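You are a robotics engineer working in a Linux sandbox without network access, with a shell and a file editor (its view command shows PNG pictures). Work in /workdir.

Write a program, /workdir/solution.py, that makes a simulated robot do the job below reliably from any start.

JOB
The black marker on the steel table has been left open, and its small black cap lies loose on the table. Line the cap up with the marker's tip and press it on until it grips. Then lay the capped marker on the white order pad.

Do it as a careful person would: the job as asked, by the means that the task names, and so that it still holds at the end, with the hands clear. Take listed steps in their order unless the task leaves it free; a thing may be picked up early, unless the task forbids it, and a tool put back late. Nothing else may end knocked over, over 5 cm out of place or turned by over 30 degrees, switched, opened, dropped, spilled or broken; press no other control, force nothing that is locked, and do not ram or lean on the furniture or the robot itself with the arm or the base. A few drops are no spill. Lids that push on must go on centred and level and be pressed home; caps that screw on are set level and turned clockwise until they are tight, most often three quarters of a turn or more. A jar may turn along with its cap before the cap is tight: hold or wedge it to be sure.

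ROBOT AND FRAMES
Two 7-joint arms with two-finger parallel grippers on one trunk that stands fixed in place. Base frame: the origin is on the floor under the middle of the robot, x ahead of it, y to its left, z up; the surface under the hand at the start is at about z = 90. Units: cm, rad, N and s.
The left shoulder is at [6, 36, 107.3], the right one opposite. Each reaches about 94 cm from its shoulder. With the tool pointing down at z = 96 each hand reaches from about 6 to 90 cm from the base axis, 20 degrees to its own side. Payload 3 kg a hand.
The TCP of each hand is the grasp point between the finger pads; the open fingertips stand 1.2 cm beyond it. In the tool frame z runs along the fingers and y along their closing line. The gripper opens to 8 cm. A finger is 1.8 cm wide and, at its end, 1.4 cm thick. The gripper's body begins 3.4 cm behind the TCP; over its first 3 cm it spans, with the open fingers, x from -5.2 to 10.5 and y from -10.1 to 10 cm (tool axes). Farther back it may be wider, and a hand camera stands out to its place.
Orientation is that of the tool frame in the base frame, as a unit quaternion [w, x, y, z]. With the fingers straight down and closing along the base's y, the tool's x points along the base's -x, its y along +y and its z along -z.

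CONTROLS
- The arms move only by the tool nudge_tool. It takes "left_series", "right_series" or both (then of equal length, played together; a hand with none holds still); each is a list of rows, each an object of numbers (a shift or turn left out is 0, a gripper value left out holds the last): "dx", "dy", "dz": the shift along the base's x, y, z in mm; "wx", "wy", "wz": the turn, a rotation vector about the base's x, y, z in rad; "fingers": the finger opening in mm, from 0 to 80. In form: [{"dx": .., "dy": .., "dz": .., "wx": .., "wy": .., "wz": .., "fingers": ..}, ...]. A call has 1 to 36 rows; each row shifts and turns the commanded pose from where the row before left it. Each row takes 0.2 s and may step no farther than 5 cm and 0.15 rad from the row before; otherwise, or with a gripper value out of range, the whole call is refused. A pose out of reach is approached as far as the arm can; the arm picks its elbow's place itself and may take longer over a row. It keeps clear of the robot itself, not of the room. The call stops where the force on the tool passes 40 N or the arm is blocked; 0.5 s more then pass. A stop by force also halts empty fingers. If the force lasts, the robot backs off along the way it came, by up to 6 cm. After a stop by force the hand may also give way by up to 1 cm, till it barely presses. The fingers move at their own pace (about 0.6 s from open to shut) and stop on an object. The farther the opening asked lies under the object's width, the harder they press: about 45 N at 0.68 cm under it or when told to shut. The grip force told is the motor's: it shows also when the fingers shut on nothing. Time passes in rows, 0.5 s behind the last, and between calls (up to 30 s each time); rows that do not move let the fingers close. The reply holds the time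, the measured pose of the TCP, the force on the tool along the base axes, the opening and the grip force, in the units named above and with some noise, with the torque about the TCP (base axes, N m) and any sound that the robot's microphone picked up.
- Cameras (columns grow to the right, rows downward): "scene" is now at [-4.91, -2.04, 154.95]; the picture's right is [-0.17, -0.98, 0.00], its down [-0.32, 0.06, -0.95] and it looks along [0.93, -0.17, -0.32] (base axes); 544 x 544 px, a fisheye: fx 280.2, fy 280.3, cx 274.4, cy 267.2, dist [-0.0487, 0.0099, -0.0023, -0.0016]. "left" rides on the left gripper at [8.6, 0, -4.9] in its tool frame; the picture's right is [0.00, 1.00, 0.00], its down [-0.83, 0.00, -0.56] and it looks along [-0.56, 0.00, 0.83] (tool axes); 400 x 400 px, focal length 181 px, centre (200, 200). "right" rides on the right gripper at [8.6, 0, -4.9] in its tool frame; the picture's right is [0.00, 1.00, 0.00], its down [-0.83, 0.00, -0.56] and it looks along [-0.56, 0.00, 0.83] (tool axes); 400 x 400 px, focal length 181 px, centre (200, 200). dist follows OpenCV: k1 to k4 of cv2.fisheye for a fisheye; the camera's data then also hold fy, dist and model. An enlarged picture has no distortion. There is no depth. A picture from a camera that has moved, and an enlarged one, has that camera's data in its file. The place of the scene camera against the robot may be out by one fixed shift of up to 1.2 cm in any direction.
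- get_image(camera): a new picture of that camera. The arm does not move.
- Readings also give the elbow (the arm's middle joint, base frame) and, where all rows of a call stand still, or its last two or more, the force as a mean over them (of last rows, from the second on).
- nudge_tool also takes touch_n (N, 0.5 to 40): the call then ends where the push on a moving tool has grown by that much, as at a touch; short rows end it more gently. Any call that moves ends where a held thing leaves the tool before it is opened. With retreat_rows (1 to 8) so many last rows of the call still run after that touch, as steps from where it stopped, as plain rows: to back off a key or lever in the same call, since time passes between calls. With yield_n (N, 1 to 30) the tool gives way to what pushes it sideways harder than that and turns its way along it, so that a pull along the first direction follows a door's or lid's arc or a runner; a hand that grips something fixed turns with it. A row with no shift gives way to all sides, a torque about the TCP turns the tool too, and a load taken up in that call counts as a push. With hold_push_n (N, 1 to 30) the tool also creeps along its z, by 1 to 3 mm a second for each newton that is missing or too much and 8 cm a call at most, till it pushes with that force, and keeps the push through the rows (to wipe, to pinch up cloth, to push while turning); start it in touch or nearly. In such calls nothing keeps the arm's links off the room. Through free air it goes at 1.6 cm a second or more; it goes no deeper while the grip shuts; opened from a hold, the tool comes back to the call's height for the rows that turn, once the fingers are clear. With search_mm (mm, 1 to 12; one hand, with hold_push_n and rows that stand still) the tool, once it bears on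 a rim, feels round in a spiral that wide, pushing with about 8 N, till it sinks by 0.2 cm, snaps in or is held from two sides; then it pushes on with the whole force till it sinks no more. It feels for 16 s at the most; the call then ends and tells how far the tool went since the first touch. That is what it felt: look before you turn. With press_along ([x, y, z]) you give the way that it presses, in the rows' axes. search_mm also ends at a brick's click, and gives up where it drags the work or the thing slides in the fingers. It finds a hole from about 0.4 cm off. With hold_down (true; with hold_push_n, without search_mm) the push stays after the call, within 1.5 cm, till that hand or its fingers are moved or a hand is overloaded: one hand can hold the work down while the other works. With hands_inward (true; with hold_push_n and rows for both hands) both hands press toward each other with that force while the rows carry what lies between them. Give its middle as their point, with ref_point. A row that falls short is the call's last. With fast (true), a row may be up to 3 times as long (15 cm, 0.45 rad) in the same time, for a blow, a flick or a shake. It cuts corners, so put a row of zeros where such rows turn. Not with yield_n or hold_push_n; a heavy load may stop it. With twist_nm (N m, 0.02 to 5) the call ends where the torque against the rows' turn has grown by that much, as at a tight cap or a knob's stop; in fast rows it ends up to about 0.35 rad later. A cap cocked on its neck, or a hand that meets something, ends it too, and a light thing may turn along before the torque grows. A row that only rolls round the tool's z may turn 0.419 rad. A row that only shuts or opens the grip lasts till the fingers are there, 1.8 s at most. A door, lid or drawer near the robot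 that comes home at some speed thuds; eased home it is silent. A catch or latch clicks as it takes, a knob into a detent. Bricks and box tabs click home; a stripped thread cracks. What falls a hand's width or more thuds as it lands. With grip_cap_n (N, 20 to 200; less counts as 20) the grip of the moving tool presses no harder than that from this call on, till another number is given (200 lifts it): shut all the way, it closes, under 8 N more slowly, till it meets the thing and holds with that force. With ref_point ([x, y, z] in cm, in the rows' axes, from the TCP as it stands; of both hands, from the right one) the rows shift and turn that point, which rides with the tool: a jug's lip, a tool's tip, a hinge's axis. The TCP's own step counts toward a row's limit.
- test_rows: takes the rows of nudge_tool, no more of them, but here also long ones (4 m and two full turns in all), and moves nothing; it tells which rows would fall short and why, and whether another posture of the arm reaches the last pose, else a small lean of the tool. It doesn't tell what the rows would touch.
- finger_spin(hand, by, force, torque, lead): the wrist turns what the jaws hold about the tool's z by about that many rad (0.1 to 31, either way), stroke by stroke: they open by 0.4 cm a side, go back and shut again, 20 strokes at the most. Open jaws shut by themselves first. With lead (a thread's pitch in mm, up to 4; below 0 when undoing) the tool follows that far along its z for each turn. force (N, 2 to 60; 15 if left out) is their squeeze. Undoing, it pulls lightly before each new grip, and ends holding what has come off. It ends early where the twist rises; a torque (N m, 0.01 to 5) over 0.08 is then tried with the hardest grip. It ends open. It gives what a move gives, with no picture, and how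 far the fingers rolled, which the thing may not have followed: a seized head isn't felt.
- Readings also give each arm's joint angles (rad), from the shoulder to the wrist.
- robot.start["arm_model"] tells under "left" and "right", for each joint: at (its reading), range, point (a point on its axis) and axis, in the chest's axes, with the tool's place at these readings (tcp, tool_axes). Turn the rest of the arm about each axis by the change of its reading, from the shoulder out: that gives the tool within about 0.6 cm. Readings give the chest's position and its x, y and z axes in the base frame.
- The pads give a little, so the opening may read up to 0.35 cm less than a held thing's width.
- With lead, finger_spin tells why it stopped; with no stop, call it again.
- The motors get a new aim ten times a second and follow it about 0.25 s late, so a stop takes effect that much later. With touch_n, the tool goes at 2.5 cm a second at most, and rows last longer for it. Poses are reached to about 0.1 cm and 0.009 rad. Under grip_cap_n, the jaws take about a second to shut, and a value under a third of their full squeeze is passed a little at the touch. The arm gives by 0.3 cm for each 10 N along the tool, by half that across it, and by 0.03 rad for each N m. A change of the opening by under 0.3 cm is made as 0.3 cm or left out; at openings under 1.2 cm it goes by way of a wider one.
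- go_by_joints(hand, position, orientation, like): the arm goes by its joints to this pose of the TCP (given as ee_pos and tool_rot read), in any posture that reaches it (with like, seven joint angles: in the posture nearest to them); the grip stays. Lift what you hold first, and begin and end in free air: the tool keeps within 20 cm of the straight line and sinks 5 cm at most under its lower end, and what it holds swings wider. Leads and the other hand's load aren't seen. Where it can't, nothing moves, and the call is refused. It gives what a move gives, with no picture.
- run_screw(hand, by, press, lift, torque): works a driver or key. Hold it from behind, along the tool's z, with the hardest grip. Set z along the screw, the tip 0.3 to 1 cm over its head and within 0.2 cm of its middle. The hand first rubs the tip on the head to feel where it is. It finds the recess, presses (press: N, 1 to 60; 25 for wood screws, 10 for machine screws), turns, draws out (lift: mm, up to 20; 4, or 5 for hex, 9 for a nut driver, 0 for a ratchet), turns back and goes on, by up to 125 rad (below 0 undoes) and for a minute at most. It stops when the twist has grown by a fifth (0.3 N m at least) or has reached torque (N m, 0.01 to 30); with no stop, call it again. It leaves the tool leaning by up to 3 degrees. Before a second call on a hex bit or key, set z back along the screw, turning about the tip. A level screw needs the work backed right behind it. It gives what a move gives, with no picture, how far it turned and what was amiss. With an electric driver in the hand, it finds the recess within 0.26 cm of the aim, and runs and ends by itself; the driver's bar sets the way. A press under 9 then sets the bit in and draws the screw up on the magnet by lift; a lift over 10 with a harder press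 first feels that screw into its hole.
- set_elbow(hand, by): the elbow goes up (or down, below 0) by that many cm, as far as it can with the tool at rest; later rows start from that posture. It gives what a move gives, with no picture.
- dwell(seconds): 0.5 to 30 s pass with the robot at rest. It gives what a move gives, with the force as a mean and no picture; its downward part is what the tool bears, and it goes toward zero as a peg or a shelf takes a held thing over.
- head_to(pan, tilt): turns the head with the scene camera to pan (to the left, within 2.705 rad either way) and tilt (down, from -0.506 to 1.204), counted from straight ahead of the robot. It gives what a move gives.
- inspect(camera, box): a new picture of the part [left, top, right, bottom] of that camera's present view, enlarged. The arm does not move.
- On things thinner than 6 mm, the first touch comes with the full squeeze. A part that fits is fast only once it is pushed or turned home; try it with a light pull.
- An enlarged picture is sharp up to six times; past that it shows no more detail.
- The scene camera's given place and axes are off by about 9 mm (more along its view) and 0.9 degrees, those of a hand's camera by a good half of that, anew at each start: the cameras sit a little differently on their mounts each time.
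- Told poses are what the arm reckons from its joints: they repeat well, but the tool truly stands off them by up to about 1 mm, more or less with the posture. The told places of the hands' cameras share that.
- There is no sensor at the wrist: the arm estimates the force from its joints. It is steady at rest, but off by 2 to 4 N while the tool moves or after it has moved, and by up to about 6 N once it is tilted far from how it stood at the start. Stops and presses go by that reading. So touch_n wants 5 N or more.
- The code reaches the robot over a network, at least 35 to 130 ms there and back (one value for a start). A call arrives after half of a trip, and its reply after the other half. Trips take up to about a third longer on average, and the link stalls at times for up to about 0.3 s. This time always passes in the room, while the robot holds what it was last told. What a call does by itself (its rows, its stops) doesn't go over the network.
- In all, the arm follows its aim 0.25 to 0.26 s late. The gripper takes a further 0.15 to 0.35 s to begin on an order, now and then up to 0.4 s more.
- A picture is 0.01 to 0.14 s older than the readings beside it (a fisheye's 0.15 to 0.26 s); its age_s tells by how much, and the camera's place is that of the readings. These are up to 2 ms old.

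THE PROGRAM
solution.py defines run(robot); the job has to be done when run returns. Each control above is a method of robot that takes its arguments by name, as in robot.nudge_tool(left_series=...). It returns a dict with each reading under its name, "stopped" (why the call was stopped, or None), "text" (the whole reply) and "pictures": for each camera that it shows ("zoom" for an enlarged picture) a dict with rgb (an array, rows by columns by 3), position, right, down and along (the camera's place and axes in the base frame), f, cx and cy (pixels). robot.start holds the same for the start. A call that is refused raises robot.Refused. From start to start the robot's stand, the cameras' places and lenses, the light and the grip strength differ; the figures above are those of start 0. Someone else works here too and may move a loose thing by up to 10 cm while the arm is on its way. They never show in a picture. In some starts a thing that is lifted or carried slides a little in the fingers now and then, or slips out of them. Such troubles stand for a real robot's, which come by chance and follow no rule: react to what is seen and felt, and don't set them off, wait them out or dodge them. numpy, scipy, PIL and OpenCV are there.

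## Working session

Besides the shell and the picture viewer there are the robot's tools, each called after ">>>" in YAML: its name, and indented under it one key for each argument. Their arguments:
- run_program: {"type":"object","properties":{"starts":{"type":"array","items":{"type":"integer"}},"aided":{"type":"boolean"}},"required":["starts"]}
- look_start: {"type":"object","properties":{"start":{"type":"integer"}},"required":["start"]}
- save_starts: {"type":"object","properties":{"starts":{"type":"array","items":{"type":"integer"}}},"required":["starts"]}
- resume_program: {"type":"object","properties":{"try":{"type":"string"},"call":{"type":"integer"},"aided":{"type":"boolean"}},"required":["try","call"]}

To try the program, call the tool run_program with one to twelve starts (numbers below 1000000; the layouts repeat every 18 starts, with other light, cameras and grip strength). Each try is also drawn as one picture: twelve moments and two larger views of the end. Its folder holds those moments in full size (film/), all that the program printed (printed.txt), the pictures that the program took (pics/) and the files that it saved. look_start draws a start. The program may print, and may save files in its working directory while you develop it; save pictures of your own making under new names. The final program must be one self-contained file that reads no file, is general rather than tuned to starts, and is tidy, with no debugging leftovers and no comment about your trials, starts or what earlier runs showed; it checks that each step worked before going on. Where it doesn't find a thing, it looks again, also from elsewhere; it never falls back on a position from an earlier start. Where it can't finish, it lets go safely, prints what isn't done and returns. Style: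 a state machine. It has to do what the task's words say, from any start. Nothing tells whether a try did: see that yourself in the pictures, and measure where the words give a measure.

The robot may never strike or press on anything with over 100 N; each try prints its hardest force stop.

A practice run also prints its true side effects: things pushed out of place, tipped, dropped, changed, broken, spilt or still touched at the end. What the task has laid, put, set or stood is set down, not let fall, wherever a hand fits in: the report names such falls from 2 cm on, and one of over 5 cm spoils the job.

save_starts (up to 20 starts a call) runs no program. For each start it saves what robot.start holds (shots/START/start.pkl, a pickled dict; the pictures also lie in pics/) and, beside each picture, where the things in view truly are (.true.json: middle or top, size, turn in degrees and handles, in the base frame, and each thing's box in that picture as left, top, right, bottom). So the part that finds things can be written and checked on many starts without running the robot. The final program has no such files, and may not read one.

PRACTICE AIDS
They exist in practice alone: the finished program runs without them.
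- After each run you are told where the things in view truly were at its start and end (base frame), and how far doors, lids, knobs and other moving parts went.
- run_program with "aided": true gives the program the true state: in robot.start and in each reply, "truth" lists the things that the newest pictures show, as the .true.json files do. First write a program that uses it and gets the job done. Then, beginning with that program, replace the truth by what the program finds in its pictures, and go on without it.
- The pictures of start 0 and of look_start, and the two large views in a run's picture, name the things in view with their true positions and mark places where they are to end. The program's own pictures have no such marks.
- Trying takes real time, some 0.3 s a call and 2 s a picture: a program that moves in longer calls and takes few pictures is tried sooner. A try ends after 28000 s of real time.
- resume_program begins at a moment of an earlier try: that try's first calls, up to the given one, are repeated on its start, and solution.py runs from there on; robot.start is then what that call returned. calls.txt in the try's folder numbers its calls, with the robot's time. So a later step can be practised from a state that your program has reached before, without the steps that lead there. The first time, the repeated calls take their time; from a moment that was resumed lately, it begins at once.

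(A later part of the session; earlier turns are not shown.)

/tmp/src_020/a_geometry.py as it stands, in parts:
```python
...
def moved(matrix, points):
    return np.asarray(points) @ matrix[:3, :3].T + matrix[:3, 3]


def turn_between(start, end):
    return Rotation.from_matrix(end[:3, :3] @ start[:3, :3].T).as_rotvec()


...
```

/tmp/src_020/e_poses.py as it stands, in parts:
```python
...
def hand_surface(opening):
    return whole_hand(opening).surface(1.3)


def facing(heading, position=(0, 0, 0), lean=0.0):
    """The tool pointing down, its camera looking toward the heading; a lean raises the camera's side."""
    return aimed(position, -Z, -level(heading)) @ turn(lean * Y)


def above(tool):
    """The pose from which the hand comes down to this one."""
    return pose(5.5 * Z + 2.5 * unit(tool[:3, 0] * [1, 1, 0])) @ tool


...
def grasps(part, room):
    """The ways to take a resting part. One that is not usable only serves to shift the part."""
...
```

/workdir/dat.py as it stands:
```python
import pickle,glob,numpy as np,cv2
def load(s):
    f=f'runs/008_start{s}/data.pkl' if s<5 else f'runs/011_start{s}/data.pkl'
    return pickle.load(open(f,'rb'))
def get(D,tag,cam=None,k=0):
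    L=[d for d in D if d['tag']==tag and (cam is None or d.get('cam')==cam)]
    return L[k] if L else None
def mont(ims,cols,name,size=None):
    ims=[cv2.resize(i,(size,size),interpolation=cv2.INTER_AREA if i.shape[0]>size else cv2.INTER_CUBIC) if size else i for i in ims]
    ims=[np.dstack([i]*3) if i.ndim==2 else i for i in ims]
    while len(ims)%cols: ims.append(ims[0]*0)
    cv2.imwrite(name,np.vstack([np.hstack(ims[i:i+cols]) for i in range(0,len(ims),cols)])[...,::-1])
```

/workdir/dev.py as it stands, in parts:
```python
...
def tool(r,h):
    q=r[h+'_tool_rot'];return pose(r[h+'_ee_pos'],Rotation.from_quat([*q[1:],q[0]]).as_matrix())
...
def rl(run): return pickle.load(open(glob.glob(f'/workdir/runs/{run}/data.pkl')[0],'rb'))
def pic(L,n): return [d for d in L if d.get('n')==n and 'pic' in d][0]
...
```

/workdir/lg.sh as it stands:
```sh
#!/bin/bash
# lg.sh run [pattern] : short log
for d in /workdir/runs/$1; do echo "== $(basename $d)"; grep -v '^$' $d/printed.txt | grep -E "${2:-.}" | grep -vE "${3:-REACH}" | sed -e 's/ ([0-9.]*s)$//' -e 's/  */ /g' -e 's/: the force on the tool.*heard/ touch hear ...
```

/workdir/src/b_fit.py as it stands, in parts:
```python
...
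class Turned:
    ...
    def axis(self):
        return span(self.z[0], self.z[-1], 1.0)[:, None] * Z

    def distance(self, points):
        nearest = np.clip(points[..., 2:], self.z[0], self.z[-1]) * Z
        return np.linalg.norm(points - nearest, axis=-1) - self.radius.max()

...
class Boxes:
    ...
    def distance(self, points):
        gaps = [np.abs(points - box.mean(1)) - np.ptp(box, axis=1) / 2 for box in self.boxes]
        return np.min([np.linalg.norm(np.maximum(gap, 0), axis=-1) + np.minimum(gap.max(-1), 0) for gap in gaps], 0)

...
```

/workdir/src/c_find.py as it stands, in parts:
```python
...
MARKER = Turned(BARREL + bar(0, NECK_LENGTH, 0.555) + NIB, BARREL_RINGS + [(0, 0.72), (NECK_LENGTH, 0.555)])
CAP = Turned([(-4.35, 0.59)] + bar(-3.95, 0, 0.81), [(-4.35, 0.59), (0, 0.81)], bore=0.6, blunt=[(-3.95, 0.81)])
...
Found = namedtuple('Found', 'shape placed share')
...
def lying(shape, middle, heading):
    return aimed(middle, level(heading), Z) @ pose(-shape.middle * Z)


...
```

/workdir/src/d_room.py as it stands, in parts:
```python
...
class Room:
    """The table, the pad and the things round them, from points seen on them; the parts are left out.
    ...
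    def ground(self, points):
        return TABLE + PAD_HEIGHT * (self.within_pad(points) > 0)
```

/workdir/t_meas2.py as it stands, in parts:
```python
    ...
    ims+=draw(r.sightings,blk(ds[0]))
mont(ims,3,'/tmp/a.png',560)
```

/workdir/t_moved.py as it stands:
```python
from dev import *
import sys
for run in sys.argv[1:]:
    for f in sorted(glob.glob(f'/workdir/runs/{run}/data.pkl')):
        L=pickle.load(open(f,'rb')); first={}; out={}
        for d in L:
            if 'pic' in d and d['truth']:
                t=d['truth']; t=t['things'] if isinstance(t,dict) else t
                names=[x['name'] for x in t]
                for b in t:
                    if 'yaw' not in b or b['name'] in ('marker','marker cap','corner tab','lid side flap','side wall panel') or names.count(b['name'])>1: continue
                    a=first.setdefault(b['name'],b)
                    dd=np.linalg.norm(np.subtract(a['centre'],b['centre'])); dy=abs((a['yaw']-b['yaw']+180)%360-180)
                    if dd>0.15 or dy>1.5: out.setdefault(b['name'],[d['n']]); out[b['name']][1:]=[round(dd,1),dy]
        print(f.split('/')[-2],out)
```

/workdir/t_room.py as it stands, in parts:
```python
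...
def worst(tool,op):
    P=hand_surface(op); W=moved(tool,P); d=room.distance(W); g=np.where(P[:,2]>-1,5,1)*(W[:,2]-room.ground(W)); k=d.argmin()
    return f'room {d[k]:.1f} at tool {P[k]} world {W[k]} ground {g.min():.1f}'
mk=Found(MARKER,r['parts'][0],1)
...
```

>>> run_program:
  starts: [100,101,102,109,112,113,114,115]
  aided: true

```text
start 100: the program ran to its end; ended at 164 s after 142 calls; force stops 0; side effects: none; picture: runs/021_start100/film.png
truly, at the start (base frame, cm): marker middle [74.3, -9.5, 90.7], turned -78.0 degrees; order pad middle [70.8, 11.8, 90.7], turned -66.0 degrees; corner tab middle [64.8, -23.5, 92.5], turned to 0.0 degrees (shut 89.0, open 0.0); corner tab middle [65.0, -23.5, 92.5], turned to -0.0 degrees (shut 89.0, open 0.0); corner tab middle [65.3, -23.8, 92.4], turned to -0.0 degrees (shut 89.0, open 0.0); corner tab middle [64.9, -24.0, 92.3], turned to -0.0 degrees (shut 89.0, open 0.0); corner tab middle [64.6, -23.9, 92.3], turned to 0.0 degrees (shut 89.0, open 0.0); lid side flap middle [72.7, -19.8, 92.5], turned to -0.0 degrees (shut 101.0, open 0.0); lid side flap middle [72.6, -20.1, 92.3], turned to 0.0 degrees (shut 101.0, open 0.0); lid side flap middle [73.0, -20.4, 92.3], turned to -0.0 degrees (shut 101.0, open 0.0); side wall panel middle [56.8, -27.8, 92.5], turned to -0.0 degrees (shut 80.0, open 0.0); side wall panel middle [57.1, -28.1, 92.4], turned to -0.0 degrees (shut 80.0, open 0.0); side wall panel middle [56.6, -27.9, 92.5], turned to -0.0 degrees (shut 80.0, open 0.0); back wall panel middle [70.4, -34.8, 92.5], turned to -0.1 degrees (shut 83.0, open 0.0); stiff spare blank middle [68.6, -35.8, 92.0], turned -61.0 degrees; stiff spare blank middle [68.6, -36.1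, 92.2], turned -62.0 degrees
truly, at the end (base frame, cm): marker middle [69.3, 11.4, 91.5], turned -101.0 degrees; order pad middle [70.9, 11.8, 90.7], turned -66.0 degrees; corner tab middle [48.3, -32.0, 92.5], turned to 0.0 degrees (shut 89.0, open 0.0); corner tab middle [48.5, -31.7, 92.5], turned to 0.0 degrees (shut 89.0, open 0.0); corner tab middle [48.2, -32.5, 92.3], turned to 0.0 degrees (shut 89.0, open 0.0); side wall panel middle [56.6, -27.9, 92.5], turned to -0.0 degrees (shut 80.0, open 0.0); front wall panel middle [54.1, -43.1, 92.5], turned to 0.0 degrees (shut 83.0, open 0.0); front wall panel middle [54.0, -43.5, 92.3], turned to 0.0 degrees (shut 83.0, open 0.0); box lid middle [67.9, 33.2, 96.1], turned to 98.4 degrees (shut 98.0, open 0.0); blue-backed box blank middle [62.3, -39.0, 92.5], turned -63.0 degrees; corner tab middle [64.8, -23.5, 92.5], turned to 0.0 degrees (shut 89.0, open 0.0); fried-chicken box middle [70.8, 34.4, 95.9], turned -67.0 degrees; stiff spare blank middle [68.6, -36.1, 92.2], turned -62.0 degrees; stiff spare blank middle [68.4, -35.9, 91.9], turned -62.0 degrees; stiff spare blank middle [68.6, -35.8, 92.0], turned -61.0 degrees; stiff spare blank middle [68.5, -36.3, 91.6], turned -64.0 degrees
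truly, parts that move: corner tab turns from 89 (shut) to 0 (open) degrees: 0 at the start, 0 to 0 on the way, 0 at the end; corner tab turns from 89 (shut) to 0 (open) degrees: -0 at the start, -0 to -0 on the way, -0 at the end; corner tab turns from 89 (shut) to 0 (open) degrees: -0 at the start, -0 to -0 on the way, -0 at the end; corner tab turns from 89 (shut) to 0 (open) degrees: -0 at the start, -0 to -0 on the way, -0 at the end; corner tab turns from 89 (shut) to 0 (open) degrees: 0 at the start, 0 to 0 on the way, 0 at the end; lid side flap turns from 101 (shut) to 0 (open) degrees: -0 at the start, -0 to -0 on the way, -0 at the end; lid side flap turns from 101 (shut) to 0 (open) degrees: 0 at the start, 0 to 0 on the way, 0 at the end; lid side flap turns from 101 (shut) to 0 (open) degrees: -0 at the start, -0 to -0 on the way, -0 at the end

start 101: the program ran to its end; ended at 164 s after 136 calls; force stops 0; side effects: none; picture: runs/021_start101/film.png
truly, at the start (base frame, cm): marker middle [69.3, -9.5, 90.7], turned -78.0 degrees; order pad middle [65.8, 11.8, 90.7], turned -66.0 degrees; back wall panel middle [65.4, -34.8, 92.5], turned to -0.1 degrees (shut 83.0, open 0.0); stiff spare blank middle [63.6, -36.1, 92.2], turned -62.0 degrees; stiff spare blank middle [63.6, -35.8, 92.0], turned -61.0 degrees; stiff spare blank middle [63.4, -35.9, 91.9], turned -62.0 degrees; corner tab middle [59.9, -24.0, 92.3], turned to -0.0 degrees (shut 89.0, open 0.0); corner tab middle [59.8, -23.5, 92.5], turned to 0.0 degrees (shut 89.0, open 0.0); corner tab middle [60.0, -23.5, 92.5], turned to -0.0 degrees (shut 89.0, open 0.0); corner tab middle [59.6, -23.9, 92.3], turned to 0.0 degrees (shut 89.0, open 0.0); stiff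 spare blank middle [63.5, -36.3, 91.6], turned -64.0 degrees; stiff spare blank middle [63.7, -36.0, 91.4], turned -63.0 degrees; stiff spare blank middle [63.5, -35.7, 91.2], turned -62.0 degrees; stiff spare blank middle [63.3, -35.8, 91.1], turned -62.0 degrees; stiff spare blank middle [63.3, -35.9, 91.1], turned -62.0 degrees; blue-backed box blank middle [57.3, -39.0, 92.5], turned -63.0 degrees
truly, at the end (base frame, cm): marker middle [63.9, 11.3, 91.5], turned -94.0 degrees; order pad middle [65.8, 11.8, 90.7], turned -66.0 degrees; corner tab middle [43.3, -32.0, 92.5], turned to 0.0 degrees (shut 89.0, open 0.0); corner tab middle [43.5, -31.7, 92.5], turned to 0.0 degrees (shut 89.0, open 0.0); corner tab middle [43.2, -32.5, 92.3], turned to 0.0 degrees (shut 89.0, open 0.0); side wall panel middle [51.6, -27.9, 92.5], turned to -0.0 degrees (shut 80.0, open 0.0); side wall panel middle [51.8, -27.8, 92.5], turned to -0.0 degrees (shut 80.0, open 0.0); box lid middle [62.9, 33.2, 96.1], turned to 98.4 degrees (shut 98.0, open 0.0); front wall panel middle [49.1, -43.1, 92.5], turned to 0.0 degrees (shut 83.0, open 0.0); front wall panel middle [49.0, -43.5, 92.3], turned to 0.0 degrees (shut 83.0, open 0.0); blue-backed box blank middle [57.3, -39.0, 92.5], turned -63.0 degrees; fried-chicken box middle [65.8, 34.4, 95.9], turned -67.0 degrees; corner tab middle [59.8, -23.5, 92.5], turned to 0.0 degrees (shut 89.0, open 0.0); stiff spare blank middle [63.6, -36.1, 92.2], turned -62.0 degrees; stiff spare blank middle [63.4, -35.9, 91.9], turned -62.0 degrees; stiff spare blank middle [63.6, -35.8, 92.0], turned -61.0 degrees
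truly, parts that move: back wall panel turns from 83 (shut) to 0 (open) degrees: -0.1 at the start, -0.1 to -0.1 on the way, -0.1 at the end; corner tab turns from 89 (shut) to 0 (open) degrees: -0 at the start, -0 to -0 on the way, -0 at the end; corner tab turns from 89 (shut) to 0 (open) degrees: 0 at the start, 0 to 0 on the way, 0 at the end; corner tab turns from 89 (shut) to 0 (open) degrees: -0 at the start, -0 to -0 on the way, -0 at the end; corner tab turns from 89 (shut) to 0 (open) degrees: 0 at the start, 0 to 0 on the way, 0 at the end; box lid turns from 98 (shut) to 0 (open) degrees: 98.4 at the start, 98.4 to 98.4 on the way, 98.4 at the end; lid side flap turns from 101 (shut) to 0 (open) degrees: -0 at the start, -0 to -0 on the way, -0 at the end; lid side flap turns from 101 (shut) to 0 (open) degrees: 0 at the start, 0 to 0 on the way, 0 at the end

start 102: the program ran to its end; ended at 168 s after 144 calls; force stops 0; side effects: none; picture: runs/021_start102/film.png
truly, at the start (base frame, cm): marker middle [74.3, -9.5, 90.7], turned -78.0 degrees; order pad middle [70.8, 11.8, 90.7], turned -66.0 degrees; box lid middle [67.9, 33.2, 96.1], turned to 98.4 degrees (shut 98.0, open 0.0); fried-chicken box middle [70.8, 34.4, 95.9], turned -67.0 degrees; corner tab middle [64.8, -23.5, 92.5], turned to 0.0 degrees (shut 89.0, open 0.0); corner tab middle [65.0, -23.5, 92.5], turned to -0.0 degrees (shut 89.0, open 0.0); side wall panel middle [56.8, -27.8, 92.5], turned to -0.0 degrees (shut 80.0, open 0.0); side wall panel middle [56.6, -27.9, 92.5], turned to -0.0 degrees (shut 80.0, open 0.0); side wall panel middle [56.5, -28.4, 92.3], turned to 0.0 degrees (shut 80.0, open 0.0); lid side flap middle [72.7, -19.8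, 92.5], turned to -0.0 degrees (shut 101.0, open 0.0); marker cap middle [67.1, -6.0, 92.1], turned -90.0 degrees; corner tab middle [48.5, -31.7, 92.5], turned to 0.0 degrees (shut 89.0, open 0.0); corner tab middle [48.7, -32.1, 92.4], turned to 0.0 degrees (shut 89.0, open 0.0); corner tab middle [48.3, -32.0, 92.5], turned to 0.0 degrees (shut 89.0, open 0.0); corner tab middle [48.2, -32.5, 92.3], turned to 0.0 degrees (shut 89.0, open 0.0); back wall panel middle [70.4, -34.8, 92.5], turned to -0.1 degrees (shut 83.0, open 0.0)
truly, at the end (base frame, cm): marker middle [69.3, 11.3, 91.5], turned -101.0 degrees; order pad middle [70.9, 11.9, 90.7], turned -66.0 degrees; corner tab middle [48.3, -32.0, 92.5], turned to 0.0 degrees (shut 89.0, open 0.0); corner tab middle [48.5, -31.7, 92.5], turned to 0.0 degrees (shut 89.0, open 0.0); corner tab middle [48.2, -32.5, 92.3], turned to 0.0 degrees (shut 89.0, open 0.0); side wall panel middle [56.6, -27.9, 92.5], turned to -0.0 degrees (shut 80.0, open 0.0); front wall panel middle [54.1, -43.1, 92.5], turned to 0.0 degrees (shut 83.0, open 0.0); front wall panel middle [54.0, -43.5, 92.3], turned to 0.0 degrees (shut 83.0, open 0.0); box lid middle [67.9, 33.2, 96.1], turned to 98.4 degrees (shut 98.0, open 0.0); blue-backed box blank middle [62.3, -39.0, 92.5], turned -63.0 degrees; corner tab middle [64.8, -23.5, 92.5], turned to 0.0 degrees (shut 89.0, open 0.0); fried-chicken box middle [70.8, 34.4, 95.9], turned -67.0 degrees; stiff spare blank middle [68.4, -35.9, 91.9], turned -62.0 degrees; stiff spare blank middle [68.6, -35.8, 92.0], turned -61.0 degrees; stiff spare blank middle [68.5, -36.3, 91.6], turned -64.0 degrees; stiff spare blank middle [68.3, -35.8, 91.1], turned -62.0 degrees
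truly, parts that move: box lid turns from 98 (shut) to 0 (open) degrees: 98.4 at the start, 98.4 to 98.4 on the way, 98.4 at the end; corner tab turns from 89 (shut) to 0 (open) degrees: 0 at the start, 0 to 0 on the way, 0 at the end; corner tab turns from 89 (shut) to 0 (open) degrees: -0 at the start, -0 to -0 on the way, -0 at the end; side wall panel turns from 80 (shut) to 0 (open) degrees: -0 at the start, -0 to -0 on the way, -0 at the end; side wall panel turns from 80 (shut) to 0 (open) degrees: -0 at the start, -0 to -0 on the way, -0 at the end; side wall panel turns from 80 (shut) to 0 (open) degrees: 0 at the start, 0 to 0 on the way, 0 at the end; lid side flap turns from 101 (shut) to 0 (open) degrees: -0 at the start, -0 to -0 on the way, -0 at the end; corner tab turns from 89 (shut) to 0 (open) degrees: 0 at the start, 0 to 0 on the way, 0 at the end

start 109: the program ran to its end; ended at 376 s after 288 calls; force stops 0; side effects: none; picture: runs/021_start109/film.png
truly, at the start (base frame, cm): marker middle [74.3, -9.5, 90.7], turned -78.0 degrees; order pad middle [70.8, 11.8, 90.7], turned -66.0 degrees; box lid middle [67.9, 33.2, 96.1], turned to 98.4 degrees (shut 98.0, open 0.0); side wall panel middle [56.6, -27.9, 92.5], turned to -0.0 degrees (shut 80.0, open 0.0); side wall panel middle [56.8, -27.8, 92.5], turned to -0.0 degrees (shut 80.0, open 0.0); fried-chicken box middle [70.8, 34.4, 95.9], turned -67.0 degrees; side wall panel middle [56.7, -28.2, 92.3], turned to -0.0 degrees (shut 80.0, open 0.0); side wall panel middle [56.5, -28.4, 92.3], turned to 0.0 degrees (shut 80.0, open 0.0); corner tab middle [48.5, -31.7, 92.5], turned to 0.0 degrees (shut 89.0, open 0.0); corner tab middle [48.3, -32.0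, 92.5], turned to 0.0 degrees (shut 89.0, open 0.0); corner tab middle [48.7, -32.1, 92.4], turned to 0.0 degrees (shut 89.0, open 0.0); corner tab middle [48.2, -32.5, 92.3], turned to 0.0 degrees (shut 89.0, open 0.0); corner tab middle [64.8, -23.5, 92.5], turned to 0.0 degrees (shut 89.0, open 0.0); corner tab middle [64.6, -23.9, 92.3], turned to 0.0 degrees (shut 89.0, open 0.0); corner tab middle [65.0, -23.5, 92.5], turned to -0.0 degrees (shut 89.0, open 0.0); blue-backed box blank middle [62.3, -39.0, 92.5], turned -63.0 degrees
truly, at the end (base frame, cm): marker middle [79.9, -13.2, 90.8], turned 115.0 degrees; order pad middle [70.9, 11.8, 90.7], turned -66.0 degrees; corner tab middle [48.3, -32.0, 92.5], turned to 0.0 degrees (shut 89.0, open 0.0); corner tab middle [48.5, -31.7, 92.5], turned to 0.0 degrees (shut 89.0, open 0.0); corner tab middle [48.2, -32.5, 92.3], turned to 0.0 degrees (shut 89.0, open 0.0); side wall panel middle [56.6, -27.9, 92.5], turned to -0.0 degrees (shut 80.0, open 0.0); front wall panel middle [54.1, -43.1, 92.5], turned to 0.0 degrees (shut 83.0, open 0.0); front wall panel middle [54.0, -43.5, 92.3], turned to 0.0 degrees (shut 83.0, open 0.0); box lid middle [67.9, 33.2, 96.1], turned to 98.4 degrees (shut 98.0, open 0.0); blue-backed box blank middle [62.3, -39.0, 92.5], turned -63.0 degrees; corner tab middle [64.8, -23.5, 92.5], turned to 0.0 degrees (shut 89.0, open 0.0); fried-chicken box middle [70.8, 34.4, 95.9], turned -67.0 degrees; stiff spare blank middle [68.4, -35.9, 91.9], turned -62.0 degrees; stiff spare blank middle [68.6, -35.8, 92.0], turned -61.0 degrees; stiff spare blank middle [68.5, -36.3, 91.6], turned -64.0 degrees; stiff spare blank middle [68.3, -35.8, 91.1], turned -62.0 degrees
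truly, parts that move: box lid turns from 98 (shut) to 0 (open) degrees: 98.4 at the start, 98.4 to 98.4 on the way, 98.4 at the end; side wall panel turns from 80 (shut) to 0 (open) degrees: -0 at the start, -0 to -0 on the way, -0 at the end; side wall panel turns from 80 (shut) to 0 (open) degrees: -0 at the start, -0 to -0 on the way, -0 at the end; side wall panel turns from 80 (shut) to 0 (open) degrees: -0 at the start, -0 to -0 on the way, -0 at the end; side wall panel turns from 80 (shut) to 0 (open) degrees: 0 at the start, 0 to 0 on the way, -0 at the end; corner tab turns from 89 (shut) to 0 (open) degrees: 0 at the start, 0 to 0 on the way, 0 at the end; corner tab turns from 89 (shut) to 0 (open) degrees: 0 at the start, 0 to 0 on the way, 0 at the end; corner tab turns from 89 (shut) to 0 (open) degrees: 0 at the start, 0 to 0 on the way, 0 at the end

start 112: the program ran to its end; ended at 163 s after 140 calls; force stops 0; side effects: none; picture: runs/021_start112/film.png
truly, at the start (base frame, cm): marker middle [74.3, -9.5, 90.7], turned -78.0 degrees; order pad middle [70.8, 11.8, 90.7], turned -66.0 degrees; side wall panel middle [56.6, -27.9, 92.5], turned to -0.0 degrees (shut 80.0, open 0.0); side wall panel middle [56.8, -27.8, 92.5], turned to -0.0 degrees (shut 80.0, open 0.0); side wall panel middle [56.5, -28.4, 92.3], turned to 0.0 degrees (shut 80.0, open 0.0); corner tab middle [64.8, -23.5, 92.5], turned to 0.0 degrees (shut 89.0, open 0.0); corner tab middle [65.0, -23.4, 92.5], turned to -0.0 degrees (shut 89.0, open 0.0); corner tab middle [48.5, -31.7, 92.5], turned to 0.0 degrees (shut 89.0, open 0.0); corner tab middle [48.3, -32.0, 92.5], turned to 0.0 degrees (shut 89.0, open 0.0); corner tab middle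 [48.7, -32.1, 92.4], turned to 0.0 degrees (shut 89.0, open 0.0); corner tab middle [48.2, -32.5, 92.3], turned to 0.0 degrees (shut 89.0, open 0.0); box lid middle [67.9, 33.2, 96.1], turned to 98.4 degrees (shut 98.0, open 0.0); lid side flap middle [72.8, -19.8, 92.5], turned to -0.0 degrees (shut 101.0, open 0.0); blue-backed box blank middle [62.3, -39.0, 92.5], turned -63.0 degrees; stiff spare blank middle [68.4, -35.8, 91.9], turned -62.0 degrees; stiff spare blank middle [68.6, -35.8, 92.0], turned -61.0 degrees
truly, at the end (base frame, cm): marker middle [69.3, 12.4, 91.5], turned -86.0 degrees; order pad middle [70.9, 11.8, 90.7], turned -66.0 degrees; corner tab middle [48.3, -32.0, 92.5], turned to 0.0 degrees (shut 89.0, open 0.0); corner tab middle [48.5, -31.7, 92.5], turned to 0.0 degrees (shut 89.0, open 0.0); corner tab middle [48.2, -32.5, 92.3], turned to 0.0 degrees (shut 89.0, open 0.0); side wall panel middle [56.6, -27.9, 92.5], turned to -0.0 degrees (shut 80.0, open 0.0); front wall panel middle [54.1, -43.1, 92.5], turned to 0.0 degrees (shut 83.0, open 0.0); front wall panel middle [54.0, -43.4, 92.3], turned to 0.0 degrees (shut 83.0, open 0.0); box lid middle [67.9, 33.2, 96.1], turned to 98.4 degrees (shut 98.0, open 0.0); blue-backed box blank middle [62.3, -39.0, 92.5], turned -63.0 degrees; corner tab middle [64.8, -23.5, 92.5], turned to 0.0 degrees (shut 89.0, open 0.0); fried-chicken box middle [70.8, 34.4, 95.9], turned -67.0 degrees; stiff spare blank middle [68.4, -35.8, 91.9], turned -62.0 degrees; stiff spare blank middle [68.6, -35.8, 92.0], turned -61.0 degrees; stiff spare blank middle [68.5, -36.3, 91.6], turned -64.0 degrees; stiff spare blank middle [68.3, -35.8, 91.1], turned -62.0 degrees
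truly, parts that move: side wall panel turns from 80 (shut) to 0 (open) degrees: -0 at the start, -0 to -0 on the way, -0 at the end; side wall panel turns from 80 (shut) to 0 (open) degrees: -0 at the start, -0 to -0 on the way, -0 at the end; side wall panel turns from 80 (shut) to 0 (open) degrees: 0 at the start, 0 to 0 on the way, 0 at the end; corner tab turns from 89 (shut) to 0 (open) degrees: 0 at the start, 0 to 0 on the way, 0 at the end; corner tab turns from 89 (shut) to 0 (open) degrees: -0 at the start, -0 to -0 on the way, -0 at the end; corner tab turns from 89 (shut) to 0 (open) degrees: 0 at the start, 0 to 0 on the way, 0 at the end; corner tab turns from 89 (shut) to 0 (open) degrees: 0 at the start, 0 to 0 on the way, 0 at the end; corner tab turns from 89 (shut) to 0 (open) degrees: 0 at the start, 0 to 0 on the way, 0 at the end

start 113: the program ran to its end; ended at 166 s after 134 calls; force stops 0; side effects: none; picture: runs/021_start113/film.png
truly, at the start (base frame, cm): marker middle [69.3, -9.5, 90.7], turned -78.0 degrees; order pad middle [65.8, 11.8, 90.7], turned -66.0 degrees; box lid middle [62.9, 33.2, 96.1], turned to 98.4 degrees (shut 98.0, open 0.0); back wall panel middle [65.4, -34.8, 92.5], turned to -0.1 degrees (shut 83.0, open 0.0); stiff spare blank middle [63.6, -36.1, 92.2], turned -62.0 degrees; stiff spare blank middle [63.6, -35.8, 92.0], turned -61.0 degrees; stiff spare blank middle [63.4, -35.9, 91.9], turned -62.0 degrees; corner tab middle [59.8, -23.5, 92.5], turned to 0.0 degrees (shut 89.0, open 0.0); corner tab middle [59.9, -24.0, 92.3], turned to -0.0 degrees (shut 89.0, open 0.0); stiff spare blank middle [63.5, -36.3, 91.6], turned -64.0 degrees; corner tab middle [60.0, -23.5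, 92.5], turned to -0.0 degrees (shut 89.0, open 0.0); blue-backed box blank middle [57.3, -39.0, 92.5], turned -63.0 degrees; stiff spare blank middle [63.5, -35.7, 91.2], turned -62.0 degrees; stiff spare blank middle [63.3, -35.8, 91.1], turned -62.0 degrees; stiff spare blank middle [63.3, -35.9, 91.1], turned -62.0 degrees; fried-chicken box middle [65.8, 34.4, 95.9], turned -67.0 degrees
truly, at the end (base frame, cm): marker middle [64.4, 11.3, 91.5], turned -95.0 degrees; order pad middle [65.8, 11.8, 90.7], turned -66.0 degrees; corner tab middle [43.3, -32.0, 92.5], turned to 0.0 degrees (shut 89.0, open 0.0); corner tab middle [43.5, -31.7, 92.5], turned to 0.0 degrees (shut 89.0, open 0.0); corner tab middle [43.2, -32.5, 92.3], turned to 0.0 degrees (shut 89.0, open 0.0); side wall panel middle [51.6, -27.9, 92.5], turned to -0.0 degrees (shut 80.0, open 0.0); side wall panel middle [51.8, -27.8, 92.5], turned to -0.0 degrees (shut 80.0, open 0.0); box lid middle [62.9, 33.2, 96.1], turned to 98.4 degrees (shut 98.0, open 0.0); front wall panel middle [49.1, -43.1, 92.5], turned to 0.0 degrees (shut 83.0, open 0.0); front wall panel middle [49.0, -43.5, 92.3], turned to 0.0 degrees (shut 83.0, open 0.0); blue-backed box blank middle [57.3, -39.0, 92.5], turned -63.0 degrees; fried-chicken box middle [65.8, 34.4, 95.9], turned -67.0 degrees; corner tab middle [59.8, -23.5, 92.5], turned to 0.0 degrees (shut 89.0, open 0.0); stiff spare blank middle [63.4, -35.9, 91.9], turned -62.0 degrees; stiff spare blank middle [63.6, -35.8, 92.0], turned -61.0 degrees; lid side flap middle [68.5, 25.8, 96.5], turned to 99.4 degrees (shut 104.0, open 0.0)
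truly, parts that move: box lid turns from 98 (shut) to 0 (open) degrees: 98.4 at the start, 98.4 to 98.4 on the way, 98.4 at the end; back wall panel turns from 83 (shut) to 0 (open) degrees: -0.1 at the start, -0.1 to -0.1 on the way, -0.1 at the end; corner tab turns from 89 (shut) to 0 (open) degrees: 0 at the start, 0 to 0 on the way, 0 at the end; corner tab turns from 89 (shut) to 0 (open) degrees: -0 at the start, -0 to -0 on the way, -0 at the end; corner tab turns from 89 (shut) to 0 (open) degrees: -0 at the start, -0 to -0 on the way, -0 at the end; side wall panel turns from 80 (shut) to 0 (open) degrees: -0 at the start, -0 to -0 on the way, -0 at the end; lid side flap turns from 101 (shut) to 0 (open) degrees: -0 at the start, -0 to -0 on the way, -0 at the end; lid side flap turns from 101 (shut) to 0 (open) degrees: 0 at the start, 0 to 0 on the way, 0 at the end

start 114: the program ran to its end; ended at 174 s after 137 calls; force stops 0; side effects: none; picture: runs/021_start114/film.png
truly, at the start (base frame, cm): marker middle [69.3, -14.5, 90.7], turned -78.0 degrees; order pad middle [65.8, 6.8, 90.7], turned -66.0 degrees; box lid middle [62.9, 28.2, 96.1], turned to 98.4 degrees (shut 98.0, open 0.0); lid side flap middle [68.5, 20.8, 96.5], turned to 99.4 degrees (shut 104.0, open 0.0); side wall panel middle [51.6, -32.9, 92.5], turned to -0.0 degrees (shut 80.0, open 0.0); side wall panel middle [51.8, -32.8, 92.5], turned to -0.0 degrees (shut 80.0, open 0.0); fried-chicken box middle [65.8, 29.4, 95.9], turned -67.0 degrees; corner tab middle [43.5, -36.7, 92.5], turned to 0.0 degrees (shut 89.0, open 0.0); corner tab middle [59.8, -28.5, 92.5], turned to 0.0 degrees (shut 89.0, open 0.0); corner tab middle [43.3, -37.0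, 92.5], turned to 0.0 degrees (shut 89.0, open 0.0); corner tab middle [43.7, -37.1, 92.4], turned to 0.0 degrees (shut 89.0, open 0.0); corner tab middle [43.2, -37.5, 92.3], turned to 0.0 degrees (shut 89.0, open 0.0); marker cap middle [62.1, -11.0, 92.1], turned -90.0 degrees; bottle cap middle [75.9, -3.3, 108.5], turned -70.0 degrees; lid side flap middle [67.8, -24.8, 92.5], turned to -0.0 degrees (shut 101.0, open 0.0); blue-backed box blank middle [57.3, -44.0, 92.5], turned -63.0 degrees
truly, at the end (base frame, cm): marker middle [63.5, 7.1, 91.5], turned -93.0 degrees; order pad middle [65.9, 6.8, 90.7], turned -66.0 degrees; corner tab middle [43.3, -37.0, 92.5], turned to 0.0 degrees (shut 89.0, open 0.0); corner tab middle [43.5, -36.7, 92.5], turned to 0.0 degrees (shut 89.0, open 0.0); side wall panel middle [51.6, -32.9, 92.5], turned to -0.0 degrees (shut 80.0, open 0.0); side wall panel middle [51.8, -32.8, 92.5], turned to -0.0 degrees (shut 80.0, open 0.0); corner tab middle [43.2, -37.5, 92.3], turned to 0.0 degrees (shut 89.0, open 0.0); side wall panel middle [51.5, -33.4, 92.3], turned to 0.0 degrees (shut 80.0, open 0.0); box lid middle [62.9, 28.2, 96.1], turned to 98.4 degrees (shut 98.0, open 0.0); corner tab middle [59.8, -28.5, 92.5], turned to 0.0 degrees (shut 89.0, open 0.0); front wall panel middle [49.1, -48.1, 92.5], turned to 0.0 degrees (shut 83.0, open 0.0); blue-backed box blank middle [57.3, -44.0, 92.5], turned -63.0 degrees; fried-chicken box middle [65.8, 29.4, 95.9], turned -67.0 degrees; front wall panel middle [49.0, -48.4, 92.3], turned to 0.0 degrees (shut 83.0, open 0.0); stiff spare blank middle [63.4, -40.8, 91.9], turned -62.0 degrees; stiff spare blank middle [63.6, -40.8, 92.0], turned -61.0 degrees
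truly, parts that move: box lid turns from 98 (shut) to 0 (open) degrees: 98.4 at the start, 98.4 to 98.4 on the way, 98.4 at the end; lid side flap turns from 104 (shut) to 0 (open) degrees: 99.4 at the start, 99.4 to 99.4 on the way, 99.4 at the end; side wall panel turns from 80 (shut) to 0 (open) degrees: -0 at the start, -0 to -0 on the way, -0 at the end; side wall panel turns from 80 (shut) to 0 (open) degrees: -0 at the start, -0 to -0 on the way, -0 at the end; corner tab turns from 89 (shut) to 0 (open) degrees: 0 at the start, 0 to 0 on the way, 0 at the end; corner tab turns from 89 (shut) to 0 (open) degrees: 0 at the start, 0 to 0 on the way, 0 at the end; corner tab turns from 89 (shut) to 0 (open) degrees: 0 at the start, 0 to 0 on the way, 0 at the end; corner tab turns from 89 (shut) to 0 (open) degrees: 0 at the start, 0 to 0 on the way, 0 at the end

start 115: the program ran to its end; ended at 162 s after 126 calls; force stops 0; side effects: none; picture: runs/021_start115/film.png
truly, at the start (base frame, cm): marker middle [74.3, -9.5, 90.7], turned -78.0 degrees; order pad middle [70.8, 11.8, 90.7], turned -66.0 degrees; side wall panel middle [56.6, -27.9, 92.5], turned to -0.0 degrees (shut 80.0, open 0.0); side wall panel middle [56.8, -27.8, 92.5], turned to -0.0 degrees (shut 80.0, open 0.0); corner tab middle [48.5, -31.7, 92.5], turned to 0.0 degrees (shut 89.0, open 0.0); corner tab middle [48.3, -32.0, 92.5], turned to 0.0 degrees (shut 89.0, open 0.0); corner tab middle [48.7, -32.1, 92.4], turned to 0.0 degrees (shut 89.0, open 0.0); corner tab middle [48.2, -32.5, 92.3], turned to 0.0 degrees (shut 89.0, open 0.0); box lid middle [67.9, 33.2, 96.1], turned to 98.4 degrees (shut 98.0, open 0.0); corner tab middle [64.8, -23.5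, 92.5], turned to 0.0 degrees (shut 89.0, open 0.0); lid side flap middle [73.5, 25.8, 96.5], turned to 99.4 degrees (shut 104.0, open 0.0); fried-chicken box middle [70.8, 34.4, 95.9], turned -67.0 degrees; marker cap middle [67.1, -6.0, 92.1], turned -90.0 degrees; lid side flap middle [72.7, -19.8, 92.5], turned to -0.0 degrees (shut 101.0, open 0.0); blue-backed box blank middle [62.3, -39.0, 92.5], turned -63.0 degrees; front wall panel middle [54.1, -43.1, 92.5], turned to 0.0 degrees (shut 83.0, open 0.0)
truly, at the end (base frame, cm): marker middle [68.6, 11.0, 91.5], turned -94.0 degrees; order pad middle [70.8, 11.8, 90.7], turned -66.0 degrees; corner tab middle [48.3, -32.0, 92.5], turned to 0.0 degrees (shut 89.0, open 0.0); corner tab middle [48.5, -31.7, 92.5], turned to 0.0 degrees (shut 89.0, open 0.0); corner tab middle [48.2, -32.5, 92.3], turned to 0.0 degrees (shut 89.0, open 0.0); side wall panel middle [56.6, -27.9, 92.5], turned to -0.0 degrees (shut 80.0, open 0.0); front wall panel middle [54.1, -43.1, 92.5], turned to 0.0 degrees (shut 83.0, open 0.0); front wall panel middle [54.0, -43.5, 92.3], turned to 0.0 degrees (shut 83.0, open 0.0); box lid middle [67.9, 33.2, 96.1], turned to 98.4 degrees (shut 98.0, open 0.0); blue-backed box blank middle [62.3, -39.0, 92.5], turned -63.0 degrees; corner tab middle [64.8, -23.5, 92.5], turned to 0.0 degrees (shut 89.0, open 0.0); fried-chicken box middle [70.8, 34.4, 95.9], turned -67.0 degrees; stiff spare blank middle [68.4, -35.9, 91.9], turned -62.0 degrees; stiff spare blank middle [68.6, -35.8, 92.0], turned -61.0 degrees; stiff spare blank middle [68.5, -36.3, 91.6], turned -64.0 degrees; stiff spare blank middle [68.3, -35.8, 91.1], turned -62.0 degrees
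truly, parts that move: side wall panel turns from 80 (shut) to 0 (open) degrees: -0 at the start, -0 to -0 on the way, -0 at the end; side wall panel turns from 80 (shut) to 0 (open) degrees: -0 at the start, -0 to -0 on the way, -0 at the end; corner tab turns from 89 (shut) to 0 (open) degrees: 0 at the start, 0 to 0 on the way, 0 at the end; corner tab turns from 89 (shut) to 0 (open) degrees: 0 at the start, 0 to 0 on the way, 0 at the end; corner tab turns from 89 (shut) to 0 (open) degrees: 0 at the start, 0 to 0 on the way, 0 at the end; corner tab turns from 89 (shut) to 0 (open) degrees: 0 at the start, 0 to 0 on the way, 0 at the end; box lid turns from 98 (shut) to 0 (open) degrees: 98.4 at the start, 98.4 to 98.4 on the way, 98.4 at the end; corner tab turns from 89 (shut) to 0 (open) degrees: 0 at the start, 0 to 0 on the way, 0 at the end
```

```bash
cd /workdir && python t_moved.py '021_*' | cut -c1-200; W=230 ./lg.sh '021_start109' '.' 'find_parts|camera_err' | sed -n 8,70p; W=200 ./lg.sh '021_*' 'route|EXC' 'zzz' | head -50
```

```text
021_start100 {}
021_start101 {}
021_start102 {'fried-chicken box': [27, np.float64(24.9), 23.0]}
021_start109 {'fried-chicken box': [21, np.float64(24.9), 23.0]}
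021_start112 {'fried-chicken box': [21, np.float64(24.8), 23.0], 'stiff spare blank': [85, np.float64(1.8), 1.0]}
021_start113 {}
021_start114 {}
021_start115 {'fried-chicken box': [21, np.float64(24.9), 23.0]}
 [43 #34] hover left cost 0.0 [67.21 -6.05 93.3 ] r[0. 0. 0.] open 4.0 usable True clear 1.3
 [43 #35] look_closely CAP [67.12 -6.01 92.06] stand sh 0.95 TRUE ker[74.3, -9.5, 90.7]-78.0/90 cap[67.1, -6.0, 92.1]-90.0/0
 [44 #38] travel left [64.64 -6.01 98.8 ] r[0. 0. 0.]
 [44 #38] hover left cost 0.0 [67.14 -6.01 93.3 ] r[0. 0. 0.] open 4.0 usable True clear 1.4
 [48 #40] look_closely CAP [67.18 -5.98 92.12] stand sh 0.97 TRUE ker[79.9, -13.2, 90.8]115.0/90 cap[67.1, -6.0, 92.1]-90.0/0
 [51 #42] pick_up left gap 1.72 F 44.0 grip [0.02 0. 3.44] [0.01 0. 1. ]
 [51 #42] take_cap ==> TAKE_MARKER
 [51 #45] choose route left [[67.0, -6.0, 97.0], [67.0, -6.0, 101.0], [67.0, 15.0, 101.0], [67.0, 15.0, 98.0]] clear 2.5 ends [4.74 4. ]
 [57 #48] travel left [66.89 15.47 98. ] r[ 0. 0. 23.]
 [63 #53] travel right [ 71.04 -10.28 96.9 ] r[ 0. 0. 12.]
 [63 #53] hover right cost 0.8 [73.48 -9.76 91.4 ] r[ 0. 0. 12.] open 2.8 usable True clear 1.5
 [63 #54] look_closely MARKER [ 75.54 -10.2 91.14] 12 sh 0.03 TRUE ker[79.9, -13.2, 90.8]115.0/90 cap[66.9, 15.5, 96.8]-67.0/0
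 [66 #57] travel right [ 70.56 -9.53 114. ] r[0. 0. 0.]
 [74 #64] travel right [ 64.56 -17.53 119. ] r[0. 0. 0.]
 [74 #66] oriented MARKER [ 79.67 -13.29 91.44] 25 sh 0.89 TRUE ker[79.9, -13.2, 90.8]115.0/90 cap[66.9, 15.4, 96.8]-67.0/0
TAKE_MARKER: there is no room to take the part with the right hand
 [74 #66] recover ==> TAKE_MARKER
TAKE_MARKER: there is no room to take the part with the right hand
 [74 #66] recover ==> TAKE_MARKER
TAKE_MARKER: there is no room to take the part with the right hand
 [82 #68] travel right [ 46. -33. 120.] r[0. 0. 0.]
 [84 #72] travel left [66.86 12. 98.19] r[ 0. -1. 0.]
 [92 #76] let_go left CAP [66.94 11.97 92.73] stand sh 1.00
 [96 #78] travel left [ 46. 33. 120.] r[0. 0. 0.]
 [96 #78] start_over ==> PREPARE
 [106 #84] prepare ==> SURVEY
 [106 #85] find_pad pad [ 49.39 -13.91 90.3 ] 0 sh 0.56
 [106 #86] find_pad pad [70.62 11.64 90.77] 24 sh 1.00
 room front 58.3 76426
 [135 #112] survey ==> TAKE_CAP
 [148 #116] travel left [64.35 11.88 99.55] r[0. 0. 0.]
 [148 #116] hover left cost 0.0 [66.85 11.88 94.05] r[0. 0. 0.] open 4.0 usable True clear 2.2
 [148 #117] look_closely CAP [67. 11.96 92.76] stand sh 0.96 TRUE ker[79.9, -13.2, 90.8]115.0/90 cap[67.0, 12.0, 92.8]-90.0/0
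 [150 #120] travel left [64.51 11.97 99.55] r[0. 0. 0.]
 [150 #120] hover left cost 0.0 [67.01 11.97 94.05] r[0. 0. 0.] open 4.0 usable True clear 2.0
 [153 #122] look_closely CAP [67.06 11.96 92.8 ] stand sh 0.99 TRUE ker[79.9, -13.2, 90.8]115.0/90 cap[67.0, 12.0, 92.8]-90.0/0
 [157 #124] pick_up left gap 1.72 F 44.0 grip [0.1 0. 3.42] [0.01 0. 1. ]
 [157 #124] take_cap ==> TAKE_MARKER
TAKE_MARKER: there is no room to take the part with the right hand
 [157 #124] recover ==> TAKE_MARKER
TAKE_MARKER: there is no room to take the part with the right hand
 [157 #124] recover ==> TAKE_MARKER
TAKE_MARKER: there is no room to take the part with the right hand
 [160 #126] travel right [ 46. -33. 120.] r[0. 0. 0.]
 [162 #130] travel left [66.41 12. 98.17] r[ 0. -1. 0.]
 [170 #134] let_go left CAP [66.4 12. 92.75] stand sh 1.00
 [173 #136] travel left [ 46. 33. 120.] r[0. 0. 0.]
 [173 #136] start_over ==> PREPARE
 [181 #141] prepare ==> SURVEY
 [181 #142] find_pad pad [71.08 11.74 90.93] 24 sh 0.97
SURVEY: the marker is not to be seen
 [181 #150] recover ==> TAKE_CAP
 [197 #152] travel right [ 46. -33. 120.] r[0. 0. 0.]
 [202 #156] travel left [63.89 12. 99.55] r[0. 0. 0.]
 [202 #156] hover left cost 0.0 [66.39 12. 94.05] r[0. 0. 0.] open 4.0 usable True clear 2.7
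 [202 #157] look_closely CAP [66.36 11.97 92.79] stand sh 0.93 TRUE ker[79.9, -13.2, 90.8]115.0/90 cap[66.4, 12.0, 92.8]-90.0/0
 [204 #160] travel left [63.87 11.97 99.55] r[0. 0. 0.]
 [204 #160] hover left cost 0.0 [66.37 11.97 94.05] r[0. 0. 0.] open 4.0 usable True clear 2.7
 [207 #162] look_closely CAP [66.49 12.02 92.82] stand sh 0.98 TRUE ker[79.9, -13.2, 90.8]115.0/90 cap[66.4, 12.0, 92.8]-90.0/0
 [211 #164] pick_up left gap 1.72 F 44.3 grip [-0.01 0. 3.41] [0. 0. 1.]
 [211 #164] take_cap ==> TAKE_MARKER
TAKE_MARKER: there is no room to take the part with the right hand
 [211 #164] recover ==> TAKE_MARKER
== 021_start100
 [49 #45] choose route left [[67.0, -6.0, 97.0], [67.0, -6.0, 101.0], [67.0, 16.0, 101.0], [67.0, 16.0, 98.0]] clear 2.0 ends [4.67 4.1 ]
 [69 #70] choose route right [[73.0, -10.0, 95.0], [70.0, -10.0, 98.0], [64.0, -10.0, 98.0], [67.0, -10.0, 98.0]] clear 2.0 ends [2.04 2.96]
 [132 #114] choose route right [[70.0, -13.0, 98.0], [64.0, -13.0, 98.0], [62.0, 12.0, 98.0], [68.0, 12.0, 96.0]] clear 2.0 ends [4.18 1.96]
== 021_start101
 [56 #51] choose route left [[62.0, -6.0, 97.0], [62.0, -6.0, 101.0], [62.0, 16.0, 101.0], [62.0, 16.0, 98.0]] clear 2.5 ends [4.75 3.91]
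 [75 #74] choose route right [[68.0, -10.0, 95.0], [65.0, -10.0, 98.0], [59.0, -10.0, 98.0], [62.0, -10.0, 98.0]] clear 2.1 ends [2.07 3.29]
 [131 #113] choose route right [[65.0, -13.0, 98.0], [59.0, -13.0, 98.0], [57.0, 11.0, 98.0], [63.0, 11.0, 96.0]] clear 1.9 ends [4.43 1.87]
== 021_start102
 [48 #45] choose route left [[67.0, -6.0, 97.0], [67.0, -6.0, 101.0], [67.0, 15.0, 101.0], [67.0, 15.0, 98.0]] clear 2.0 ends [4.87 3.97]
 [72 #75] choose route right [[73.0, -10.0, 95.0], [70.0, -10.0, 98.0], [64.0, -6.0, 98.0], [67.0, -6.0, 98.0]] clear 2.0 ends [2.03 3.11]
 [134 #115] choose route right [[70.0, -13.0, 98.0], [64.0, -13.0, 98.0], [62.0, 12.0, 98.0], [68.0, 12.0, 96.0]] clear 1.8 ends [3.73 1.82]
== 021_start109
 [51 #45] choose route left [[67.0, -6.0, 97.0], [67.0, -6.0, 101.0], [67.0, 15.0, 101.0], [67.0, 15.0, 98.0]] clear 2.5 ends [4.74 4. ]
== 021_start112
 [49 #45] choose route left [[67.0, -6.0, 97.0], [67.0, -6.0, 101.0], [67.0, 16.0, 101.0], [67.0, 16.0, 98.0]] clear 2.5 ends [4.41 3.75]
 [69 #72] choose route right [[72.0, -10.0, 95.0], [69.0, -10.0, 97.0], [64.0, -12.0, 97.0], [67.0, -12.0, 97.0]] clear 2.7 ends [2.99 2.79]
 [129 #111] choose route right [[67.0, -12.0, 97.0], [64.0, -12.0, 97.0], [64.0, 13.0, 97.0], [67.0, 13.0, 96.0]] clear 2.1 ends [2.9 2.13]
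== 021_start113
 [48 #47] choose route left [[62.0, -6.0, 97.0], [62.0, -6.0, 101.0], [62.0, 16.0, 101.0], [62.0, 16.0, 98.0]] clear 2.3 ends [2.31 3.85]
 [67 #70] choose route right [[68.0, -10.0, 95.0], [65.0, -10.0, 98.0], [59.0, -10.0, 98.0], [62.0, -10.0, 98.0]] clear 2.3 ends [2.3 2.34]
 [133 #111] choose route right [[65.0, -13.0, 98.0], [59.0, -13.0, 98.0], [57.0, 11.0, 98.0], [63.0, 11.0, 96.0]] clear 1.3 ends [4.49 1.35]
== 021_start114
 [53 #47] choose route left [[62.0, -11.0, 97.0], [62.0, -11.0, 101.0], [62.0, 11.0, 101.0], [62.0, 11.0, 98.0]] clear 2.5 ends [4.2 3.91]
 [75 #73] choose route right [[68.0, -15.0, 95.0], [65.0, -15.0, 98.0], [59.0, -14.0, 98.0], [62.0, -14.0, 98.0]] clear 2.2 ends [2.22 3.15]
 [142 #118] choose route right [[65.0, -18.0, 98.0], [59.0, -18.0, 98.0], [56.0, 7.0, 98.0], [62.0, 7.0, 96.0]] clear 2.0 ends [3.03 2.01]
== 021_start115
 [51 #45] choose route left [[67.0, -6.0, 97.0], [67.0, -6.0, 101.0], [67.0, 16.0, 101.0], [67.0, 16.0, 98.0]] clear 2.5 ends [4.63 3.73]
 [128 #101] choose route right [[70.0, -13.0, 98.0], [64.0, -13.0, 98.0], [62.0, 11.0, 98.0], [68.0, 11.0, 96.0]] clear 2.0 ends [3.99 1.96]
```

```bash
cd /workdir && cat > t_grasp.py <<'EOF'
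from dev import *
import sys
L=rl(sys.argv[1]); r=[d for d in L if 'room' in d][0]
room=Room(r['room'].astype(float),r['pad'],[Found(s,p,1) for s,p in zip((MARKER,CAP),r['parts'])])
mk=Found(MARKER,lying(MARKER,np.array([*map(float,sys.argv[2:4]),90.8]),np.radians(float(sys.argv[4]))),1)
H=(room.field<0).sum(2)*.5-2
im=cv2.applyColorMap(np.clip(H*10+(H>0)*40,0,255).astype('uint8'),cv2.COLORMAP_JET); k=10
im=cv2.resize(im,None,fx=k,fy=k,interpolation=cv2.INTER_NEAREST)
def px(p): return (int((p[1]+55)*2*k),int((p[0]-35)*2*k))
a=moved(mk.placed,MARKER.axis()); cv2.line(im,px(a[0]),px(a[-1]),(255,255,255),15)
for x in range(55,105,5): cv2.putText(im,str(x),px((x,-34)),0,.5,(255,255,255))
for y in range(-30,55,5): cv2.putText(im,str(y),px((57,y)),0,.5,(255,255,255))
def worst(tool,op):
    P=hand_surface(op); W=moved(tool,P); d=room.distance(W); g=np.where(P[:,2]>-1,5,1)*(W[:,2]-room.ground(W)); k=d.argmin()
    return min(d[k],g.min()),f'room {d[k]:.1f} at tool {P[k]} world {W[k]} ground {g.min():.1f}'
res=[(worst(g.tool,g.opening),g) for g in grasps(mk,room)]
for w,g in sorted(res,key=lambda r:-r[0][0])[:8]+sorted([r for r in res if r[1].usable],key=lambda r:-r[0][0])[:4]:
    print(round(g.cost,1),g.usable,g.opening,g.tool[:3,3],np.degrees(turn_between(facing(0),g.tool)).round(),w[1],'|',round(worst(above(g.tool),g.opening)[0],1))
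g=sorted(res,key=lambda r:-r[0][0])[0][1]
for p in moved(g.tool,hand_surface(g.opening)):
    if p[2]<97: cv2.circle(im,px(p),2,(0,0,0),-1)
im=im[400:1300,400:1400]
p=cv2.resize(pic(L,int(sys.argv[5]))['pic']['rgb'][...,::-1],(900,900))
cv2.imwrite('/tmp/a.png',np.hstack([im,p]))
EOF
python t_grasp.py 021_start109 79.8 -13.25 25 65
```

```text
13.2 False 2.8 [ 80.25 -13.04  91.53] [  2. -10.  25.] room -0.8 at tool [ 1.05 -4.1  -0.7 ] world [ 80.94 -17.24  92.05] ground 1.5 | 2.3
13.8 False 2.8 [ 80.98 -12.7   91.53] [  2. -10.  25.] room -0.8 at tool [-2.1 10.1 -3.6] world [78.03 -2.93 95.44] ground 1.5 | 2.3
14.5 False 2.8 [ 80.98 -12.7   91.61] [  4. -17.  25.] room -0.8 at tool [10.6 -1.  -4.2] world [ 71.1  -18.41  92.49] ground 1.5 | 2.4
13.8 False 2.8 [ 80.25 -13.04  91.61] [  4. -17.  25.] room -0.9 at tool [10.6 -1.  -4.2] world [ 70.37 -18.75  92.49] ground 1.5 | 2.3
12.3 False 2.8 [ 80.25 -13.04  91.4 ] [ 0.  0. 25.] room -0.9 at tool [-2.1 10.1 -3.6] world [77.89 -3.   95.  ] ground 1.5 | 2.3
14.5 False 4.0 [ 81.7  -12.36  91.61] [  4. -17.  25.] room -0.9 at tool [-2.1 10.1 -3.6] world [78.29 -2.81 95.67] ground 1.5 | 2.0
15.1 False 2.8 [ 81.7  -12.36  91.61] [  4. -17.  25.] room -0.9 at tool [-2.1 10.1 -3.6] world [78.29 -2.81 95.67] ground 1.5 | 2.0
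13.2 False 4.0 [ 80.98 -12.7   91.53] [  2. -10.  25.] room -1.0 at tool [ 1.05 -4.7  -0.7 ] world [ 81.92 -17.45  92.05] ground 1.5 | 2.3
0.4 True 4.0 [ 78.8  -13.71  91.4 ] [ 0.  0. 25.] room -1.2 at tool [ 0.9 -3.4  1.1] world [ 79.42 -17.18  90.3 ] ground 1.5 | 2.3
1.3 True 4.0 [ 78.8  -13.71  91.53] [  2. -10.  25.] room -1.2 at tool [ 1.05 -4.7  -0.7 ] world [ 79.74 -18.46  92.05] ground 1.5 | 2.4
1.0 True 2.8 [ 78.8  -13.71  91.4 ] [ 0.  0. 25.] room -1.3 at tool [ 1.05 -4.1  -0.7 ] world [ 79.58 -17.87  92.1 ] ground 1.5 | 2.3
3.2 True 2.8 [ 77.35 -14.39  91.53] [  2. -10.  25.] room -1.4 at tool [ 0.  -4.1 -0.7] world [ 78.98 -18.16  92.22] ground 1.5 | 2.7
```

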